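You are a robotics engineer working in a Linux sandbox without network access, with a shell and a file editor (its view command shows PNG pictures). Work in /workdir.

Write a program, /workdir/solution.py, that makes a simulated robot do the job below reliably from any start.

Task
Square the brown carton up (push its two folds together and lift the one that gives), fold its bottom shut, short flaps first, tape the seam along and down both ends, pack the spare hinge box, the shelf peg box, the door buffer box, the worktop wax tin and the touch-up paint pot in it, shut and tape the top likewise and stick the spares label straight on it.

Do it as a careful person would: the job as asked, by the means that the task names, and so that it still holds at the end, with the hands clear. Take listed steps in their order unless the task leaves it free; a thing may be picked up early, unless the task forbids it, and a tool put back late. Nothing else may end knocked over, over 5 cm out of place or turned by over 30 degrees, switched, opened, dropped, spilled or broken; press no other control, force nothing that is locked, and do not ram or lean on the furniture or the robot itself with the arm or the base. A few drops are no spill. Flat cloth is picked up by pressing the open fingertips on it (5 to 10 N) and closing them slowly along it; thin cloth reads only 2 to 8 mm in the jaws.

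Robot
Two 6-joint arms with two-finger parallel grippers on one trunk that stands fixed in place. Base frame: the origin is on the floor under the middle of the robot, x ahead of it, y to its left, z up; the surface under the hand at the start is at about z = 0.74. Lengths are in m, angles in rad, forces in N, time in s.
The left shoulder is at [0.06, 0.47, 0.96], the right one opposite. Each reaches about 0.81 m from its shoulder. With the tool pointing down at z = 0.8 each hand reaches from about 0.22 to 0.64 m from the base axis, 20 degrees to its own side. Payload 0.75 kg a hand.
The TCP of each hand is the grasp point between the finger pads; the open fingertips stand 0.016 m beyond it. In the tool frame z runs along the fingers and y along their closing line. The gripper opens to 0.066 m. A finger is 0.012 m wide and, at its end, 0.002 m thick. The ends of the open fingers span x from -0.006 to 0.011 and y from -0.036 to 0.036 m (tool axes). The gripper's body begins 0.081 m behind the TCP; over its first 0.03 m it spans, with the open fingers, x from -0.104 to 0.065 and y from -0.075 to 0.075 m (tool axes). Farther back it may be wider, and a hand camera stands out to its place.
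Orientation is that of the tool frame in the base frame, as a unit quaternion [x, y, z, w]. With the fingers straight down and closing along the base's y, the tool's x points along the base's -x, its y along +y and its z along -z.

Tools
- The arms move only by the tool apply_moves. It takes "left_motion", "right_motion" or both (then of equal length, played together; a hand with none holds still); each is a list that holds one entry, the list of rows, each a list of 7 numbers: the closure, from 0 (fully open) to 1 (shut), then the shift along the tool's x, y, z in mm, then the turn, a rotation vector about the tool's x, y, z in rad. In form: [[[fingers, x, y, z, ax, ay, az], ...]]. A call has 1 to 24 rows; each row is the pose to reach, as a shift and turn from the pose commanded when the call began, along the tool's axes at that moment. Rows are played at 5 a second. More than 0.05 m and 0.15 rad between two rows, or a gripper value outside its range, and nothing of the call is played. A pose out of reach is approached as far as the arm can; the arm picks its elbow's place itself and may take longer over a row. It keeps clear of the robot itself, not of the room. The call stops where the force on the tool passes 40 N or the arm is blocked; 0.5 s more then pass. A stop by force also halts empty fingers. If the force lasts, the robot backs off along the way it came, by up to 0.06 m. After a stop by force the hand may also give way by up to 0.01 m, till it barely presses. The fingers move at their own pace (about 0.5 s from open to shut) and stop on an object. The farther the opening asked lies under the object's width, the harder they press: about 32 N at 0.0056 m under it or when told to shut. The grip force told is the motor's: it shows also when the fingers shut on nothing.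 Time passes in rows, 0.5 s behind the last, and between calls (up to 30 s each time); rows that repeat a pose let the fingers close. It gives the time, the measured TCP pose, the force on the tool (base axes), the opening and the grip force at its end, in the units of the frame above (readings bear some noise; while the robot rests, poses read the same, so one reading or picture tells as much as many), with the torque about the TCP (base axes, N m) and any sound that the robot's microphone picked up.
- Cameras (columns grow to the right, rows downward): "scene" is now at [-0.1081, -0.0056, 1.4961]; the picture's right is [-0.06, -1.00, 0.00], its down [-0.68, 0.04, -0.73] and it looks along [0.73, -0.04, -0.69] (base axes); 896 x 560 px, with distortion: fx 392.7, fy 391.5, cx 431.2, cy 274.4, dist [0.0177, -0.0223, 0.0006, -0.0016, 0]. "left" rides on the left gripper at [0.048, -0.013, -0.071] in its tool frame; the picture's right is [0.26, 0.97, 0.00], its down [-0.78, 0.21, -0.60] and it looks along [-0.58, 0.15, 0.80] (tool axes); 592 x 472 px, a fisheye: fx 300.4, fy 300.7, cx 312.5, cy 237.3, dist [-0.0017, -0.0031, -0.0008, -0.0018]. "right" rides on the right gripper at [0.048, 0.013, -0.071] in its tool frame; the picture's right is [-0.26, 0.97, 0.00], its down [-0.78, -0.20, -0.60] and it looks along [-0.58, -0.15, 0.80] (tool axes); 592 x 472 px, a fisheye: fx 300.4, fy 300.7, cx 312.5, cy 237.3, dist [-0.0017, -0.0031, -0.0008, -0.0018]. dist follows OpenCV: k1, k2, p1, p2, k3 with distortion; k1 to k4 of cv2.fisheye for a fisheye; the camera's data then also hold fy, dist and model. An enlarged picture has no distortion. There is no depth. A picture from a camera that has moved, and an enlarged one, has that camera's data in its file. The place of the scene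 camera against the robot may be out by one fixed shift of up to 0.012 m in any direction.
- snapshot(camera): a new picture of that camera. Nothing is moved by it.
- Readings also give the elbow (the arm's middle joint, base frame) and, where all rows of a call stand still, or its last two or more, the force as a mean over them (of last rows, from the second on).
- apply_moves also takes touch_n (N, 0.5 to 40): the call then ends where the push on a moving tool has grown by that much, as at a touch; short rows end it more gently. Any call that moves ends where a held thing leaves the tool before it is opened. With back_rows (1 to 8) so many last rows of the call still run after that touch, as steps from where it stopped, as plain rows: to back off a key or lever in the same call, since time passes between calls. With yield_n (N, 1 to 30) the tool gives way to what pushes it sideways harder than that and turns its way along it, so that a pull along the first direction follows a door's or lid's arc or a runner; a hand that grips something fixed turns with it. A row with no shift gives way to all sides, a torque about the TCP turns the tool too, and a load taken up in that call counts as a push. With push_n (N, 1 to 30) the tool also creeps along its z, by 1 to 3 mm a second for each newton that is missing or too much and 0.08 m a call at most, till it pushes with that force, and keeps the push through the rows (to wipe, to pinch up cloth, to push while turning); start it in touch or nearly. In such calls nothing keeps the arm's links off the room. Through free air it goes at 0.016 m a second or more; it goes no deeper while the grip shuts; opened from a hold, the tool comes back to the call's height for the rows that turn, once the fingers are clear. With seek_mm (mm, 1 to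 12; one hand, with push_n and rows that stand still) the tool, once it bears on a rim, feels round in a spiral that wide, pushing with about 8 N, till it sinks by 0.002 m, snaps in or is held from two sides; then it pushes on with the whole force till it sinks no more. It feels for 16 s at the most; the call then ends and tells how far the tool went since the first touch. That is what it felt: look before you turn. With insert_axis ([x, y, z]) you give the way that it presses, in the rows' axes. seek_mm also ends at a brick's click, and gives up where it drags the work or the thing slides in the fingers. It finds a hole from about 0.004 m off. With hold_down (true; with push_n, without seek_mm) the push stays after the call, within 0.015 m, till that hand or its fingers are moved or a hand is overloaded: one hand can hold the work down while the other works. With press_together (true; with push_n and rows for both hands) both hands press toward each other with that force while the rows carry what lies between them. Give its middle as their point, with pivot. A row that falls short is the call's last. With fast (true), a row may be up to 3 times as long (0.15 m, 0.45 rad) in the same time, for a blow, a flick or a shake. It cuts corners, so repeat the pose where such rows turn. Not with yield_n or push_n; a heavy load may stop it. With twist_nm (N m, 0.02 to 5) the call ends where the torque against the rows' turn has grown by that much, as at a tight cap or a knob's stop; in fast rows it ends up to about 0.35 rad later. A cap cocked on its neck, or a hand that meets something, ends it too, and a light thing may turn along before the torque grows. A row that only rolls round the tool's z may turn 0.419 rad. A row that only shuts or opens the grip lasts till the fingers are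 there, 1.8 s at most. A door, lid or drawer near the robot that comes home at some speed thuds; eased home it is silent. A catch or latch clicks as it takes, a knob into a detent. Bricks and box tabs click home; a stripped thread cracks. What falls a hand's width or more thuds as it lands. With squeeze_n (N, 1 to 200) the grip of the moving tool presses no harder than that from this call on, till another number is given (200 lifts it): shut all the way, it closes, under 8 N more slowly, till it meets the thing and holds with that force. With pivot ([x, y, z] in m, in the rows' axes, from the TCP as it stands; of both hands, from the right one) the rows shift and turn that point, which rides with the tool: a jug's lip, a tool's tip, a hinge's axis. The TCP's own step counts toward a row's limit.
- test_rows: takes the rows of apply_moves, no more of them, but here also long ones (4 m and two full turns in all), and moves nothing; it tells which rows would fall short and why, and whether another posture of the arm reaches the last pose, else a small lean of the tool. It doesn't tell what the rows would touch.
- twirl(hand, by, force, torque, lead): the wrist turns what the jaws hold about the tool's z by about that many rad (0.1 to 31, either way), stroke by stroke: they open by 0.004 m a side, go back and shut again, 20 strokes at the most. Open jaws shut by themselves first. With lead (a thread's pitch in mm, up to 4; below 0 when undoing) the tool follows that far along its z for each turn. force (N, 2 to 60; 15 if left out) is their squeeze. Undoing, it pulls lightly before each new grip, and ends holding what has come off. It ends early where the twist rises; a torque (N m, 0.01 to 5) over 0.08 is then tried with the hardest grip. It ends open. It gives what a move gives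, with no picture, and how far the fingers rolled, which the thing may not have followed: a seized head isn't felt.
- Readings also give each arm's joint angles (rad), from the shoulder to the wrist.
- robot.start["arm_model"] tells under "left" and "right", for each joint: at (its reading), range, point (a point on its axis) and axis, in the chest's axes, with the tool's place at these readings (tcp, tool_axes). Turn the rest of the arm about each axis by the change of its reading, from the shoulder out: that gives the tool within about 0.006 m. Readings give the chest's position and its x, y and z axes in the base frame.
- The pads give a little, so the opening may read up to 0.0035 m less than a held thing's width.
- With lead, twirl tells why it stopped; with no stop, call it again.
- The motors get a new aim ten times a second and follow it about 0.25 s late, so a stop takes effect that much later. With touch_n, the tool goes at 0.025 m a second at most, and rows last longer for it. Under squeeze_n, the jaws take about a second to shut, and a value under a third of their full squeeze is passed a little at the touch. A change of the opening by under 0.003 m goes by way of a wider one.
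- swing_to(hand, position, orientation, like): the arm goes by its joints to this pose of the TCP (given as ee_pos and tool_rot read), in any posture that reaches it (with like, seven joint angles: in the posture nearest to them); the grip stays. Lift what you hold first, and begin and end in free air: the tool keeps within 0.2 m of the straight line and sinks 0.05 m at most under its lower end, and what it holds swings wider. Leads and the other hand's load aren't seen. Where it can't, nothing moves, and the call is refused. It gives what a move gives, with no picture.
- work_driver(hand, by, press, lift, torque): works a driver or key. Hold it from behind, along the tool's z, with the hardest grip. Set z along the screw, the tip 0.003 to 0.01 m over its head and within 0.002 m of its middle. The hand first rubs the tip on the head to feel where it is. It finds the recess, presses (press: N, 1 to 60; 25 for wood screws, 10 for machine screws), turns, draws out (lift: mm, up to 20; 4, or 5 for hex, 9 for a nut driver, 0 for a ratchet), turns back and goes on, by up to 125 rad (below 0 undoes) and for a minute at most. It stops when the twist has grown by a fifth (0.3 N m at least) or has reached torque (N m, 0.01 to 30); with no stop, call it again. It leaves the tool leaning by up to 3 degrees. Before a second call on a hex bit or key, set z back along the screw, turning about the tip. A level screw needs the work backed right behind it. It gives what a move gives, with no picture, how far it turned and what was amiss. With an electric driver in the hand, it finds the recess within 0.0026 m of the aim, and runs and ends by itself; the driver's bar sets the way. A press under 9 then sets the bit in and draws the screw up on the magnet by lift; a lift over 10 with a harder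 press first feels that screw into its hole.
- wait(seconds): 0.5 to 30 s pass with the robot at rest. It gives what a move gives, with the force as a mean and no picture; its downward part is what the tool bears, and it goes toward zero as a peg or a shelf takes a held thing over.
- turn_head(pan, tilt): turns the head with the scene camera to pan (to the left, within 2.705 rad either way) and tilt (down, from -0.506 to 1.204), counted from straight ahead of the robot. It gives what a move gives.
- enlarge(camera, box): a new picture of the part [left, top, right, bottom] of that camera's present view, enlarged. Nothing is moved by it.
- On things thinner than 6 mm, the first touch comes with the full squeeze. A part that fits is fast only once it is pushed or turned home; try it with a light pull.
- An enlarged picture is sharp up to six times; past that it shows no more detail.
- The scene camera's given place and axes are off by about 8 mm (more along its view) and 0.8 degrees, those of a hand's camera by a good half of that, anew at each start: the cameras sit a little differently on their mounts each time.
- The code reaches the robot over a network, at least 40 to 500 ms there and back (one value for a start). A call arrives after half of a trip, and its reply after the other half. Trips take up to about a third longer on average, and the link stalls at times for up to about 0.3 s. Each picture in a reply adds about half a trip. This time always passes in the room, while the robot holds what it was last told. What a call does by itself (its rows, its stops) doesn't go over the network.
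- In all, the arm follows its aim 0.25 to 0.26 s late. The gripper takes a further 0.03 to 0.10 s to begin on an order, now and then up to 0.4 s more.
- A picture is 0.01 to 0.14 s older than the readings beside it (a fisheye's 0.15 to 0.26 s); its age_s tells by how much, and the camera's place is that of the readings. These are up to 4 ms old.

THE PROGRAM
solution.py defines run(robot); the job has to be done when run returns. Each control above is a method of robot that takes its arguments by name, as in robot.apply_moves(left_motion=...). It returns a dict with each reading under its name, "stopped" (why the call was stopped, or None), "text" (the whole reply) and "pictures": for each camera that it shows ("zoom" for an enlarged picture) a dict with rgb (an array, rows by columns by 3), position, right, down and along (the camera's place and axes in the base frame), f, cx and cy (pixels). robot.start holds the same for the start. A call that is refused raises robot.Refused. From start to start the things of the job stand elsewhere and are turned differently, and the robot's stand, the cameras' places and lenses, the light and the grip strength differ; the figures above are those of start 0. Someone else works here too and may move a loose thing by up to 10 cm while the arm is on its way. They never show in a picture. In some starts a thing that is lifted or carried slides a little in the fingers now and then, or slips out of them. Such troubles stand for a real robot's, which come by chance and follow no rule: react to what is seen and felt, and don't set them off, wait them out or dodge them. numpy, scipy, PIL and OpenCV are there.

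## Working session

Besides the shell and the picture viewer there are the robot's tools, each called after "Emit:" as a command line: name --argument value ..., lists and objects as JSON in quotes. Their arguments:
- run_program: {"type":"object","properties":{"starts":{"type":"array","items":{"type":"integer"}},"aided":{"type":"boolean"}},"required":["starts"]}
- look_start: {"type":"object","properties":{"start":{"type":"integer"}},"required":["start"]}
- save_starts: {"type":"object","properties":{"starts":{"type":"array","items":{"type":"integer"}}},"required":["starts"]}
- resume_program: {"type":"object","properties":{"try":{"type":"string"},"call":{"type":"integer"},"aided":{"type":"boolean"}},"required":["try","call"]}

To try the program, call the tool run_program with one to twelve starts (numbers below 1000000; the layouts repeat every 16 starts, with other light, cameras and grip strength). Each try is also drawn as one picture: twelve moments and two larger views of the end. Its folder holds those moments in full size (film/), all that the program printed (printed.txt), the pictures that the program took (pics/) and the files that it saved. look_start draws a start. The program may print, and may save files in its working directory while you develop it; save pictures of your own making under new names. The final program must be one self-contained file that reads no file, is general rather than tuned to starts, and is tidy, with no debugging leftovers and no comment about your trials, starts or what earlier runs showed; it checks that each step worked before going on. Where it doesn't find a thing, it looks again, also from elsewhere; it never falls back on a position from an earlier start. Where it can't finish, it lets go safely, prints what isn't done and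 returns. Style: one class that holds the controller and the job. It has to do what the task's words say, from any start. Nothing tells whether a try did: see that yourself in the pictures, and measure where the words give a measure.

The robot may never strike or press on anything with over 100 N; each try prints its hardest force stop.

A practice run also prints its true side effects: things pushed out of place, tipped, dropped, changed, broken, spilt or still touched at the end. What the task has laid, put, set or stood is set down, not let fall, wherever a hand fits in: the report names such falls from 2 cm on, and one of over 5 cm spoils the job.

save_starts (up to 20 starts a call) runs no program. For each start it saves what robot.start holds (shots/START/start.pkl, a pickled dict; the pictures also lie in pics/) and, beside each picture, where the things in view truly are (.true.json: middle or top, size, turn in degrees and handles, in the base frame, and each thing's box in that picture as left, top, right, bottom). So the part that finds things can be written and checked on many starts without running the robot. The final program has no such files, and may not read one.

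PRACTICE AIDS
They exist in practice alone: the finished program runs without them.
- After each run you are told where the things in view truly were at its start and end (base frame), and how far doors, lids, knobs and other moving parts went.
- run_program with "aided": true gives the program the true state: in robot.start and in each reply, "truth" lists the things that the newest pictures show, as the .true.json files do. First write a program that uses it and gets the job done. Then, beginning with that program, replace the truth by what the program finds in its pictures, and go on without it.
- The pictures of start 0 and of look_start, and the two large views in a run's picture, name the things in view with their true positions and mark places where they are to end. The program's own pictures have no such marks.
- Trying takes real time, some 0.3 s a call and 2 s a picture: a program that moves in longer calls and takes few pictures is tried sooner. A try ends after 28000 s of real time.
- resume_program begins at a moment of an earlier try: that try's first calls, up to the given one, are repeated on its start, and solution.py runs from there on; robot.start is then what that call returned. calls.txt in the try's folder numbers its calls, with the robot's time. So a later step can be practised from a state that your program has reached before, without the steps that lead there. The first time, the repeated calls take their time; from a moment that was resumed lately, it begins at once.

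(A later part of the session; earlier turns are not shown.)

```bash
cd /workdir; cat src/60_carton.py src/70_flaps.py
```

```text
    # ---- seeing the carton ----

    def frame(self):
        """The carton's middle on the table, and the level directions along and across it."""
        x, y, yaw, _ = self.carton.row
        return np.array([x, y, TABLE]), heading(yaw), heading(yaw + np.pi / 2)

    def faces(self):
        return carton_faces(self.carton.upper, self.carton.lower)

    def solid(self):
        return carton_points(self.faces(), [self.carton.row], self.carton.height)[0]

    def note_carton(self):
        """Enter the carton's body, its contents and its upper flaps among the things to keep clear of."""
        solid, level = self.solid(), flat([0, 0, 0], self.carton.row[2])
        body = put(inverse(level), (solid if self.carton.height is None else solid[np.r_[:8, 16:24]]).reshape(-1, 3))
        self.things["carton"] = (along(level, (body.min(axis=0) + body.max(axis=0)) / 2), np.ptp(body, axis=0) / 2)
        self.things.update({name: (self.berth(name), GOODS[name][1] / 2) for name in self.packed})
        for name, face in zip(FLAPS, solid[8:16:2]):
            self.things.pop(name, None)
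            if self.carton.height is not None:
                run, rise = face[1] - face[0], face[3] - face[0]
                self.things[name] = (tool(face.mean(axis=0), run, rise), np.array([0.002, FLAP / 2, np.linalg.norm(run) / 2]))

    def see_carton(self, shifted=0.012, turned_by=4, sheared=0, bent=(0, 0, 0, 0), least=0.2):
        """Fit the carton and its upper flaps anew, within so much of where they are thought to be; gives the view."""
        points = self.solid().reshape(-1, 3)
        middle = (points.min(axis=0) + points.max(axis=0)) / 2
        view = self.look(middle, 0.25 + shifted)
        spread = [shifted, shifted, rad(turned_by), rad(sheared) + 1e-4]
        row, fit = fit_carton(view, self.faces(), self.carton.row, self.carton.height, spread)
        if self.carton.height is None and row[3] < rad(12):
            row, fit = fit_carton(view, self.faces(), [*row[:3], FLAT], None, [0.012, 0.012, 0.05, 1e-4])
            row[3] = FLAT
        if any(bent):
            for k in np.flatnonzero(bent):
                bends = self.carton.upper[k] + rad(np.arange(-bent[k], bent[k] + 1, 1.5))
                bends = bends[(bends > rad(-75)) & (bends < rad(110))]
                self.carton.upper[k] = (fit_long_flap if k % 2 else fit_short_flap)(view, self.carton, row, k, bends)
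            row, fit = fit_carton(view, self.faces(), row, self.carton.height, np.minimum(spread, [0.008, 0.008, 0.05, 0.07]))
        if fit < least:
            raise Trouble("the carton is not as it should be")
        self.carton.row = row
        self.note_carton()
        return view

    def find_carton(self, bent=(0, 0, 0, 0)):
        """With the hands away, look for the carton where it should be and, if it is not plainly there, all round."""
        self.note_carton()
        self.park()
        carton = self.carton
        loose = max(*carton.upper, *carton.lower) < rad(70) or carton.row[3] < rad(78)
        with suppress(Trouble):
            return self.see_carton(0.03, 10, 12 if loose else 4, bent, least=0.28)
        view = self.look([*carton.row[:2], TABLE + 0.08], 0.42)
        angles = carton.row[3:] if not loose else rad([45, 68, 91, 114] if carton.height else [2, 24, 46, 68])
        fits = [fit_carton(view, self.faces(), [*carton.row[:3], angle], carton.height, [0.12, 0.12, rad(40), rad(12 if loose else 4)])
                for angle in angles]
        before, carton.row = carton.row, max(fits, key=lambda fit: fit[1])[0]
        try:
            return self.see_carton(0.012, 4, 6, bent)
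        except Trouble:
            carton.row = before
            raise

    def find_folded_carton(self):
        """Find the carton after its long flaps have been folded: they lie flat if tape holds them, and else spring up."""
        self.park()
        view = self.look(self.top(), 0.28)
        tape = coloured(view, "tape") & outline(view, self.lid(), 0.04)
        for k in (LEFT, RIGHT):
            self.expect(k, 90 if tape.sum() > (0.055 * pixels_per_metre(view, self.top())) ** 2 else SPRUNG)
        return self.find_carton()

    # ---- moving the carton ----

    def together(self, paths, push):
        """The hands meet the carton at the second poses of their paths, take it along and leave it for the last."""
        if not paths:
            raise Trouble("the carton is out of reach")
        for hand, path in paths.items():
            self.travel(hand, path)
        self.see_carton(0.006, 2)
        push = {hand: np.broadcast_to(push[hand], (len(path) - 2, 3)) for hand, path in paths.items()}
        self.move({hand: path[1] for hand, path in paths.items()}, step=0.005)
        self.move({hand: path[1:-1] for hand, path in paths.items()}, step=0.012, turn=0.06, push=push)
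        self.move({hand: path[-2:] for hand, path in paths.items()}, step=0.01)

    def pinch(self, frames, spins, turns, dips, force):
        """Press the long walls between the hands, and take the point between them through frames, spinning it.

        Open jaws that face their wall keep it from turning; a hand that has to come at a slant presses with shut ones.
        """
        paths, push, moving = {}, {}, ("carton", *FLAPS, *HANDS, *self.packed)
        for hand, side in zip(HANDS, (1, -1)):
            choices, wall = [], side * (WIDTH + BOARD) * Y
            for turn, dip, roll in product(turns, dips, (1, -1)):
                way = heading(side * rad(turn - 90))
                T = tip(wall, way, roll * np.cross(Z, way))
                path = [F @ turned(turned(T, np.cross(Z, way), rad(dip) * np.cos(spin) ** 3, wall), Y, spin, wall)
                        for F, spin in zip(frames, spins)]
                choices.append([shift(path[0], side * 0.03 * frames[0][:3, 1])] + path + [shift(path[-1], side * 0.03 * frames[-1][:3, 1])])
            try:
                paths[hand], self.closure[hand] = self.choose(hand, choices[:2 * len(dips)], 0, moving, near=0.012), 0.0
            except NoRoom:
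                if len(turns) == 1:
                    raise
                paths[hand], self.closure[hand] = self.choose(hand, choices, 1, moving, near=0.012), 1.0
            push[hand] = [-side * force * F[:3, 1] for F in frames]
        self.together(paths, push)

    def slide(self, place, yaw, within=0.012):
        """Slide the standing carton to a place."""
        for _ in range(4):
            z = max(self.carton.height - 0.025, UPRIGHT + 0.005)
            here, goal = flat([*self.carton.row[:2], z], self.carton.row[2]), flat([*place[:2], z], yaw)
            if steps(here, goal, within, 6 * within) == 1:
                return
            self.pinch([between(here, goal, t) for t in np.linspace(0, 1, 5)], np.zeros(5), (0, 25, 45), (25, 35, 45), 5)
            self.carton.row[:3] = *place[:2], yaw
            self.find_carton()
        raise Trouble("the carton does not follow the hands")

    def turn_over(self):
        """Lift the carton between the hands, turn it end over end and stand it on its taped bottom."""
        middle, yaw = self.frame()[0], self.carton.row[2]
        heights = [INVERTED - 0.028, *[0.935] * 9, UPRIGHT + 0.04, UPRIGHT + 0.027]
        frames, spins = [flat([*middle[:2], z], yaw) for z in heights], np.r_[0, np.linspace(0, np.pi, 9), np.pi, np.pi]
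        try:
            self.pinch(frames, spins, (0,), (18, 26), 11)
        except NoRoom:
            self.pinch(frames, -spins, (0,), (18, 26), 11)
        self.carton.height, self.carton.row[3] = UPRIGHT, np.pi - self.carton.row[3]
        self.carton.upper, self.carton.lower = self.carton.lower, self.carton.upper
        self.find_carton((10, 10, 10, 10))

    # ---- squaring it up ----

    def stopping_paths(self, middle, yaw):
        """For a lying carton there, the choices for the hand that stops its left fold."""
        a, b = heading(yaw), heading(yaw + np.pi / 2)
        stops = []
        for turn, dip, roll in product((0, 15, 30), (50, 53), (1, -1)):
            way = heading(yaw + rad(turn))
            T = resting(tip(middle - 0.14 * a - 0.035 * b, dipped(way, dip), roll * way), TABLE, 0)
            stops.append([shift(T, 0.04 * Z), T, shift(T, 0.016 * a)])
        return stops

    def pressing_paths(self, middle, yaw, angle):
        """The choices for the hand that pushes the right fold toward the left one and lifts it.

        A flat fold gives only if it is pushed between its two layers. Later the fingers steepen, to keep the tube from tipping.
        """
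        a, b = heading(yaw), heading(yaw + np.pi / 2)
        turns, under = np.linspace(angle, rad(96), 12), 0.002 if angle == FLAT else 0.012
        folds = [middle + (LENGTH + 0.173 * np.cos(t)) * a - 0.035 * b + (BOARD + 0.166 * np.sin(t) - under) * Z for t in turns]
        arcs = [[resting(tip(fold, dipped(way, np.interp(t, rad([20, 65]), [dip, 78])), roll * way), fold[2], 0) for fold, t in zip(folds, turns)]
                for way, dip, roll in product((-a, -heading(yaw - rad(20))), (58, 66), (1, -1))]
        return [[shift(arc[0], 0.016 * a + 0.04 * Z), shift(arc[0], 0.016 * a - 0.008 * Z)] + arc for arc in arcs]

    def raising_paths(self, middle, yaw, angle):
        """The choices for taking the lying tube by a short flap and standing it on end; hung by the left one, it opens further."""
        a, b = heading(yaw), heading(yaw + np.pi / 2)
        wall = np.array([np.cos(angle), 0, np.sin(angle)])
        lying = pose(middle + BOARD * Z, np.column_stack([a, b, Z]))
        f, n = heading(WORK_YAW), heading(WORK_YAW + np.pi / 2)
        standing = pose(WORK + WIDTH * n + (INVERTED - TABLE) * Z, np.column_stack([-f, -Z, -n]))
        lying, standing = along(lying, WIDTH * wall), along(standing, WIDTH * wall)
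        roof, balls = (pose(WIDTH * wall), np.array([LENGTH, INVERTED - TABLE, BOARD / 2])), hand_balls(0.55)
        grips = [(-1, up, slant) for slant, up in product((42, 50, 58), (0.05, 0.035, 0.02))]
        grips += [(1, up, slant) for slant, up in product((42, 50), (0, -0.012, -0.025))]
        paths = []
        for (side, up, slant), roll, swing in product(grips, (-1, 1), (0.4, 0, -0.4)):
            fingers = np.cos(rad(slant)) * Y - np.sin(rad(slant)) * wall
            grip = tool([side * (LENGTH + BOARD / 2), -0.115, 0] + up * wall, fingers, roll * np.cross(Y, wall))
            clear = shift(grip, 0.03 * wall - 0.04 * Y)
            if all((box_distance(*roof, put(between(grip, clear, t), balls[:, :3])) > balls[:, 3]).all() for t in (0, 0.3, 0.6)):
                way, end = [lying, shift(lying, 0.03 * Z)], turned(standing, Z, rad(12) * (side < 0), WORK + WIDTH * n + LENGTH * f)
                for t, z in zip(np.linspace(0, 1, 7)[1:], (0.9, 0.92, 0.925, 0.925, 0.92, 0.895)):
                    T = between(lying, end, t)
                    way.append(shift(turned(T, Z, swing * np.sin(np.pi * t), T[:3, 3]), (z - T[2, 3]) * Z))
                paths.append([lying @ clear] + [T @ grip for T in way + [end]] + [end @ clear])
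        return paths

    def rate_site(self, middle, yaw):
        """How well the flat carton could be squared up there."""
        sheet = put(flat(middle, yaw), np.mgrid[-0.12:0.291:0.041, -0.135:0.136:0.045, 0.01:1].reshape(3, -1).T)
        if min(box_distance(*box, sheet).min() for name, box in self.things.items() if name != "carton") < 0.008:
            return -1.0
        if sheet[:, 0].min() < self.edge:
            return -1.0
        worst = 1.0
        for hand, closure, paths in (("left", 1, self.stopping_paths(middle, yaw)), ("right", 1, self.pressing_paths(middle, yaw, FLAT)),
                                     ("right", 0.55, self.raising_paths(middle, yaw, rad(39)))):
            best = -1.0
            for path in paths:
                best = max(best, self.rate(hand, path, closure, ("carton", *HANDS), 0.012))
                if best >= worst:
                    break
            worst = min(worst, best)
            if worst < 0.3:
                break
        return worst

    def best_site(self):
        """The best place for squaring the carton up, and its rating; sites straight before the robot come first."""
        sites = product(np.arange(0.39, 0.53, 0.01), np.arange(-0.21, -0.03, 0.02), (-99, -92, -85, -78, -71))
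        best, most = None, 0.3
        for x, y, yaw in sorted(sites, key=lambda site: np.linalg.norm(np.subtract(site, (0.46, -0.13, -81)) / (1, 1.5, 400))):
            score = self.rate_site(np.array([x, y, TABLE]), rad(yaw))
            if score > most + 0.02:
                best, most = flat([x, y, TABLE], rad(yaw)), score
            if most > 0.92:
                break
        if best is None:
            raise Trouble("there is no room to open the carton")
        return best, most

    def lay_ready(self):
        """Slide the flat carton to where both hands can work on it."""
        goal, score = self.best_site()
        for count in range(5):
            here = flat(self.frame()[0], self.carton.row[2])
            if self.rate_site(here[:3, 3], yaw_of(here)) > score * (0.9 - 0.12 * count):
                return
            paths = {}
            for hand, x, z, side in (("left", -0.09, 0.0085, 1), ("right", 0.125, 0.013, -1)):
                touches = [resting(tip([x, 0, 0], dipped(heading(way), dip), roll * heading(way + np.pi / 2)), z, 0)
                           for dip, way, roll in product((75, 60, 45, 35), rad([60 - 35 * side, 90 - 35 * side]), (1, -1))]
                with suppress(Trouble):
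                    paths[hand] = self.choose(hand, [[shift(here @ T, 0.04 * Z), here @ T, goal @ T, shift(goal @ T, 0.04 * Z)]
                                                     for T in touches], 1, ("carton", *HANDS), near=0.012)
            self.closure.update(left=1.0, right=1.0)
            self.together(paths, {hand: -7 * Z for hand in paths})
            self.carton.row[:3] = *goal[:2, 3], yaw_of(goal)
            self.find_carton()

    def push_folds(self):
        """Push the two folds together and lift the right one, till the tube is square."""
        (middle, a, _), (yaw, angle), paths = self.frame(), self.carton.row[2:], {}
        for hand, choices in (("left", self.stopping_paths(middle, yaw)), ("right", self.pressing_paths(middle, yaw, angle))):
            paths[hand] = self.choose(hand, choices, 1, ("carton", *HANDS), near=0.012)
            self.closure[hand] = 1.0
            self.travel(hand, paths[hand])
        self.see_carton(0.006, 2, 3)
        for hand in HANDS if angle == FLAT else ["left"]:
            T = resting(paths[hand][1], TABLE, 0)
            self.touch_table(hand, T)
            paths[hand] = [shift(P, np.clip(self.at(hand)[2, 3] - T[2, 3], -0.006, 0.004) * Z) for P in paths[hand]]
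        paths["right"][1] = shift(paths["right"][1], 0.008 * Z)
        self.move({hand: [path[1], between(*path[1:3], 0.5)] for hand, path in paths.items()}, step=0.004, push={"left": -2 * Z})
        stop, arc = paths["left"][2], [shift(T, -self.lag("right")[2] * Z) for T in paths["right"][2:]]
        self.move({"left": stop, "right": arc[0]}, step=0.004, push={"left": -2 * Z})
        if angle == FLAT:
            self.move({"left": stop, "right": arc[0]}, push={"left": 9 * a - 9 * Z, "right": -9 * a})
            stop, arc = shift(stop, self.lag("left") @ a * a), [shift(T, self.lag("right") @ a * a) for T in arc]
        softness = max(GIVE @ (levers(hand, self.q[hand], put(self.aim[hand], TIP * Z)) @ a) ** 2 for hand in HANDS)
        forces = np.interp(np.linspace(angle, rad(96), 12), rad([20, 33, 48, 65]), [min(23, FARTHEST_LEAD / softness), 18, 11, 6])
        for part, step in ((slice(1, 4), 0.003), (slice(4, 12), 0.006)):
            self.move({"left": ([stop] * 12)[part], "right": arc[part]}, step=step,
                      push={"left": np.outer(forces[part], a) - 9 * Z, "right": np.outer(forces[part], -a)})
        self.move({"left": [stop] * 3, "right": arc[-3:-8:-2]}, step=0.01, push={"left": -3 * Z})
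        self.move({"left": paths["left"][1::-1], "right": [shift(arc[-7], 0.045 * a), shift(arc[-7], 0.06 * a + 0.04 * Z)]}, step=0.01)
        self.carton.row[3] = rad(42)
        self.find_carton()
        if self.carton.row[3] < rad(32):
            raise Trouble("the carton has not opened far enough")

    def stand_up(self):
        """Take the tube by a flap and stand it on its top."""
        angle = self.carton.row[3] + rad(6)
        path = self.choose("right", self.raising_paths(self.frame()[0], *self.carton.row[2:]), 0.55, ("carton",), near=0.012)
        self.closure["right"] = 0.55
        self.travel("right", path)
        self.see_carton(0.006, 2, 3)
        self.go("right", path[1], step=0.01)
        self.grip(1, "right")
        self.see_carton(0.006, 2, 5)
        if self.gap("right") < 0.0008:
            raise Trouble("the flap is not in the jaws")
        self.go("right", path[2:-2], step=0.02, turn=0.07)
        self.go("right", path[-2], step=0.005)
        wanted = WORK + WIDTH * (heading(WORK_YAW + np.pi / 2) - heading(WORK_YAW + angle))
        self.carton.row, self.carton.height = np.array([*wanted[:2], WORK_YAW, angle]), INVERTED
        self.grip(0.55, "right")
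        self.go("right", path[-1], step=0.012)
        self.find_carton()

    # ---- the flaps ----

    def hinge(self, k):
        """The middle of an upper flap's hinge, the way along it and the level way into the carton."""
        middle, f, n = self.frame()
        e, way = heading(self.carton.row[2] + self.carton.row[3]), 1 if k < 2 else -1
        root = middle + way * (WIDTH * e if k % 2 else LENGTH * f) + (self.carton.height + HINGE[k % 2] - TABLE) * Z
        return (root, f, -way * n) if k % 2 else (root, e, -way * np.cross(e, Z))

    def on_flap(self, k, run, bend, r, off=0.0):
        """A point off a flap's outer face, run along its hinge and r from it, at a bend in degrees."""
        root, way, inward = self.hinge(k)
        return root + run * way + r * dipped(inward, bend - 90) - (off + BOARD) * dipped(inward, bend)

    def bend(self, k):
        return np.degrees(self.carton.upper[k])

    def expect(self, k, bend):
        self.carton.upper[k] = rad(bend)
        self.note_carton()

    def hold_carton(self, k=LEFT):
        """The left hand keeps the carton in place: it bears on the edge of a flap, or grips the left one if that is spread."""
        spread = self.bend(LEFT) < -20
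        k = LEFT if spread else k
        _, _, inward = self.hinge(k)
        if spread:
            holds = [tool(self.on_flap(k, 0, bend, FLAP - 0.016, -BOARD / 2), dipped(inward, 90 + bend), roll * inward)
                     for bend, roll in product((self.bend(k) - 8, self.bend(k) - 16), (1, -1))]
            paths = [[along(T, [0, 0, -0.055]), T] for T in holds]
        else:
            run, turns = (0.05, [0]) if k == LEFT else (0.025, [25, 35, 45, 55])
            edge = self.on_flap(k, run, self.bend(k), FLAP, -BOARD / 2)
            holds = [turned(tool(edge + 0.004 * inward + 0.01 * Z, dipped(inward, dip), roll * np.cross(Z, inward)), Z, rad(turn), edge)
                     for turn, (dip, roll) in product(turns, ((11, 1), (19, -1)))]
            paths = [[shift(T, 0.04 * Z), T] for T in holds]
        self.closure["left"] = 0.0 if k == LEFT else 1.0
        path = self.choose("left", paths, None, (FLAPS[k], "right"), near=0.01)
        self.travel("left", path)
        self.see_carton(0.006, 2)
        self.go("left", path[1], step=0.008)
        if spread:
            self.grip(1, "left")
            if self.gap("left") < 0.0008:
                raise Trouble("the flap is not in the jaws")
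        else:
            self.bear("left", -10 * Z, 0.012)
        return path[0]

    def let_carton_go(self, clear):
        if self.bend(LEFT) < -20:
            self.grip(0, "left")
        self.go("left", clear, step=0.01)
        self.park()

    def square(self):
        """Push the near wall round, well past the right angle, till the tube stays square."""
        for _ in range(3):
            if self.carton.row[3] > rad(79):
                return
            clear = self.hold_carton()
            (root, e, _), (_, f, n), yaw = self.hinge(NEAR), self.frame(), self.carton.row[2]
            corner = root + WIDTH * e - 0.015 * Z
            points = [corner - 0.13 * heading(yaw + t) - BOARD * heading(yaw + t - np.pi / 2)
                      for t in np.linspace(self.carton.row[3], rad(136), 7)]
            paths = [[tip(point, dipped(f, dip), roll * n) for point in [points[0] - 0.03 * f] + points]
                     for dip, roll in product((45, 55, 35), (1, -1))]
            path = self.choose("right", paths, 1, ("carton", *FLAPS))
            self.closure["right"] = 1.0
            self.travel("right", path)
            self.go("right", path[1:], step=0.01)
            self.go("right", path[-2::-1], step=0.02)
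            self.carton.row[:2] += WIDTH * (e - heading(yaw + rad(82)))[:2]
            self.carton.row[3] = rad(82)
            self.note_carton()
            self.park("right")
            self.let_carton_go(clear)
            self.find_carton()
        if self.carton.row[3] < rad(75):
            raise Trouble("the carton is not square")

    def crease(self, k):
        """With the jaws astride a short wall, press its flap far down into the carton, so that it stays shut."""
        (root, e, inward), (_, f, n) = self.hinge(k), self.frame()
        if k == NEAR:
            turns = np.linspace(min(self.carton.upper[k], rad(70)), rad(75), 7)
            arc = (0.066j - np.r_[0.04, np.full(7, 0.008)]) * np.exp(-1j * np.r_[turns[0], turns])
            fingers, margin, way_in = 0.55 * n - Z, 0.004, [*zip(arc.real, arc.imag), (0.055, 0.008), (0.055, -0.031)]
        else:
            fingers, margin, way_in = 0.45 * f + 0.55 * n - Z, 0.013, [(0.034, 0.1), (0.036, 0.05), (0.042, 0), (0.042, -0.031)]

        def place(x, z, gap, roll):
            """The tool with its inner fingertip x inward of the hinge and z above it."""
            return tip(root + 0.04 * e + x * inward + z * Z, fingers, roll * inward, -roll * gap / 2)

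        paths = [[place(x, z, JAW, roll) for x, z in way_in] for roll in (1, -1)]
        path = self.choose("right", paths, 0, ("carton", FLAPS[k]), near=0.01)
        self.closure["right"] = 0.0
        self.travel("right", path)
        self.go("right", path[1:], step=0.009, push=[0 * Z] * (len(path) - 2) + [-7 * Z])
        nearest = 0.019 if self.bend(k) < 65 else 0.012
        for x in np.arange(nearest, way_in[-1][0] - 0.003, 0.01)[::-1]:
            self.regrip("right", x + margin, place(x, -0.031, x + margin, 1 if path is paths[0] else -1), -10 * Z)
        self.regrip("right", JAW, path[-1])
        self.by("right", 0.125 * Z, step=0.015)
        self.expect(k, 87)

    def dragging_path(self, k, sense, bends, dips, way, roll):
        """The fingers lie over a flap's edge and draw it toward them: inward if sense is 1, outward if it is -1."""
        path = []
        for bend in bends:
            dip = np.interp(abs(bend), *dips)
            off = (sense - 1) * BOARD / 2
            if dip + sense * bend < 90:
                point = self.on_flap(k, 0, bend, FLAP - 0.004, -BOARD / 2) + 0.025 * dipped(way, dip) + 0.013 * dipped(way, dip - 90)
            else:
                point = self.on_flap(k, 0, bend, 0.06, off + sense * 0.002)
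            path.append(tip(point, dipped(way, dip), roll * np.cross(Z, way)))
        return [shift(path[0], 0.04 * Z)] + path

    def drag_far_flap(self):
        clear, (_, f, _) = self.hold_carton(), self.frame()
        paths = [self.dragging_path(FAR, 1, np.linspace(self.bend(FAR), 100, 11), ([0, 20, 70], [low, low + 2, high]), f, roll)
                 for high, low, roll in product((88, 80), (45, 38, 30), (1, -1))]
        path = self.choose("right", paths, 1, ("carton", FLAPS[FAR], FLAPS[NEAR]), near=0.01)
        self.closure["right"] = 1.0
        self.travel("right", path)
        self.go("right", path[1:], step=0.01)
        self.go("right", path[-2:-7:-1], step=0.015)
        self.back_off("right")
        self.expect(FAR, 45)
        self.let_carton_go(clear)

    def shut_short_flaps(self):
        """Fold the near flap and the far flap in, and crease them till they stay shut."""
        for k in (NEAR, FAR, NEAR):
            for _ in range(4):
                if self.bend(k) > 84.5:
                    break
                if k == FAR and self.bend(k) < 25:
                    self.drag_far_flap()
                elif k == NEAR and self.bend(k) < 45:
                    clear = self.hold_carton(FAR)
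                    self.crease(k)
                    self.let_carton_go(clear)
                else:
                    self.crease(k)
                self.find_carton(np.where(np.arange(4) == k, 45, 10))
            if self.bend(k) <= 79:
                raise Trouble("a short flap stands too high")

    def top(self):
        """The middle of the shut carton's top."""
        return np.array([*self.carton.row[:2], self.carton.height + HINGE[1] + BOARD])

    def lid(self):
        return put(flat(self.top(), self.carton.row[2]), block([2 * LENGTH, 2 * WIDTH, 0]))

    def shut_long_flaps(self):
        """Fold both long flaps in together, and leave the left fingertips across the seam to hold them."""
        (_, f, n), paths, taped = self.frame(), {}, self.bend(LEFT) > 85
        for hand, k, way, dips, closure in (("left", LEFT, -n, (26, 33, 33), 0), ("right", RIGHT, unit(n + 0.6 * f), (30, 45, 55), 1)):
            marks = [(self.bend(k), 0.035)] + [(t, 0.004) for t in [*np.linspace(self.bend(k), 0, 3), *range(15, 91, 15)]]
            choices = [[tip(self.on_flap(k, -0.05, t, 0.062, off), dipped(way, np.interp(t, (-45, 0, 90), dips)), roll * np.cross(Z, way))
                        for t, off in marks] for roll in (1, -1)]
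            paths[hand] = self.choose(hand, choices, closure, ("carton", *FLAPS, *HANDS))
            self.closure[hand] = float(closure)
            self.travel(hand, paths[hand])
        self.see_carton(0.006, 2)
        push = {hand: [(t > 0) * (3 + t / 20) * dipped(inward, t) for t in (0, 0, 0, 15, 30, 45, 60, 75)]
                for hand, inward in zip(HANDS, (-n, n))}
        self.move({hand: path[1:7] for hand, path in paths.items()}, step=0.008, push={hand: push[hand][:6] for hand in HANDS})
        if (self.lag("left") - self.lag("right")) @ n > 0.032:
            self.move({hand: path[0] for hand, path in paths.items()}, step=0.01)
            self.expect(NEAR, 75)
            self.expect(FAR, 75)
            raise Trouble("the short flaps are in the way")
        self.move({hand: path[7:9] for hand, path in paths.items()}, step=0.008, push={hand: push[hand][6:] for hand in HANDS})
        self.go("right", resting(paths["right"][-1], self.top()[2] - 0.002, 0), step=0.004, push=-8 * Z)
        self.go("left", resting(paths["left"][-1], self.top()[2] + 0.002), step=0.004, push=-4 * Z)
        self.carton.upper[:] = np.pi / 2
        before = self.top()
        self.see_carton(0.02, 6, 4)
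        over = resting(shift(paths["left"][-1], self.top() - before - 0.033 * n), self.top()[2])
        self.go("left", shift(over, 0.002 * Z), step=0.005, push=-4 * Z)
        self.go("left", over, push=-16 * Z)
        self.by("right", 0.03 * Z + 0.03 * dipped(unit(-n - 0.6 * f), -55), step=0.01)
        self.park("right")
        self.see_carton(0.008, 3, 3, (0, 0, 0, 0 if taped else 40))
        if self.bend(RIGHT) < 78:
            raise Trouble("the long flaps have not stayed down")
        self.expect(RIGHT, 90)

    def spread_long_flaps(self):
        """Bend both long flaps outward together, to make room for a hand."""
        if max(self.bend(LEFT), self.bend(RIGHT)) < -26:
            return
        _, f, n = self.frame()
        paths = {}
        for hand, k, ways in (("left", LEFT, [-n]), ("right", RIGHT, [unit(n + 0.3 * f), n])):
            choices = [self.dragging_path(k, -1, np.linspace(self.bend(k), -95, 11), ([0, 80], [dip, dip + 18]), way, roll)
                       for way, dip, roll in product(ways, (40, 33), (1, -1))]
            paths[hand] = self.choose(hand, choices, 1, (FLAPS[k], *HANDS), near=0.01)
            self.closure[hand] = 1.0
            self.travel(hand, paths[hand])
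        self.see_carton(0.006, 2)
        self.move({hand: path[1:] for hand, path in paths.items()}, step=0.008)
        self.move({hand: path[-2:4:-1] + [shift(path[5], 0.06 * Z)] for hand, path in paths.items()}, step=0.012)
        self.expect(LEFT, -38)
        self.expect(RIGHT, -38)
        self.find_carton((10, 35, 10, 35))
        if max(self.bend(LEFT), self.bend(RIGHT)) > -26:
            raise Trouble("the long flaps have not stayed out")
```

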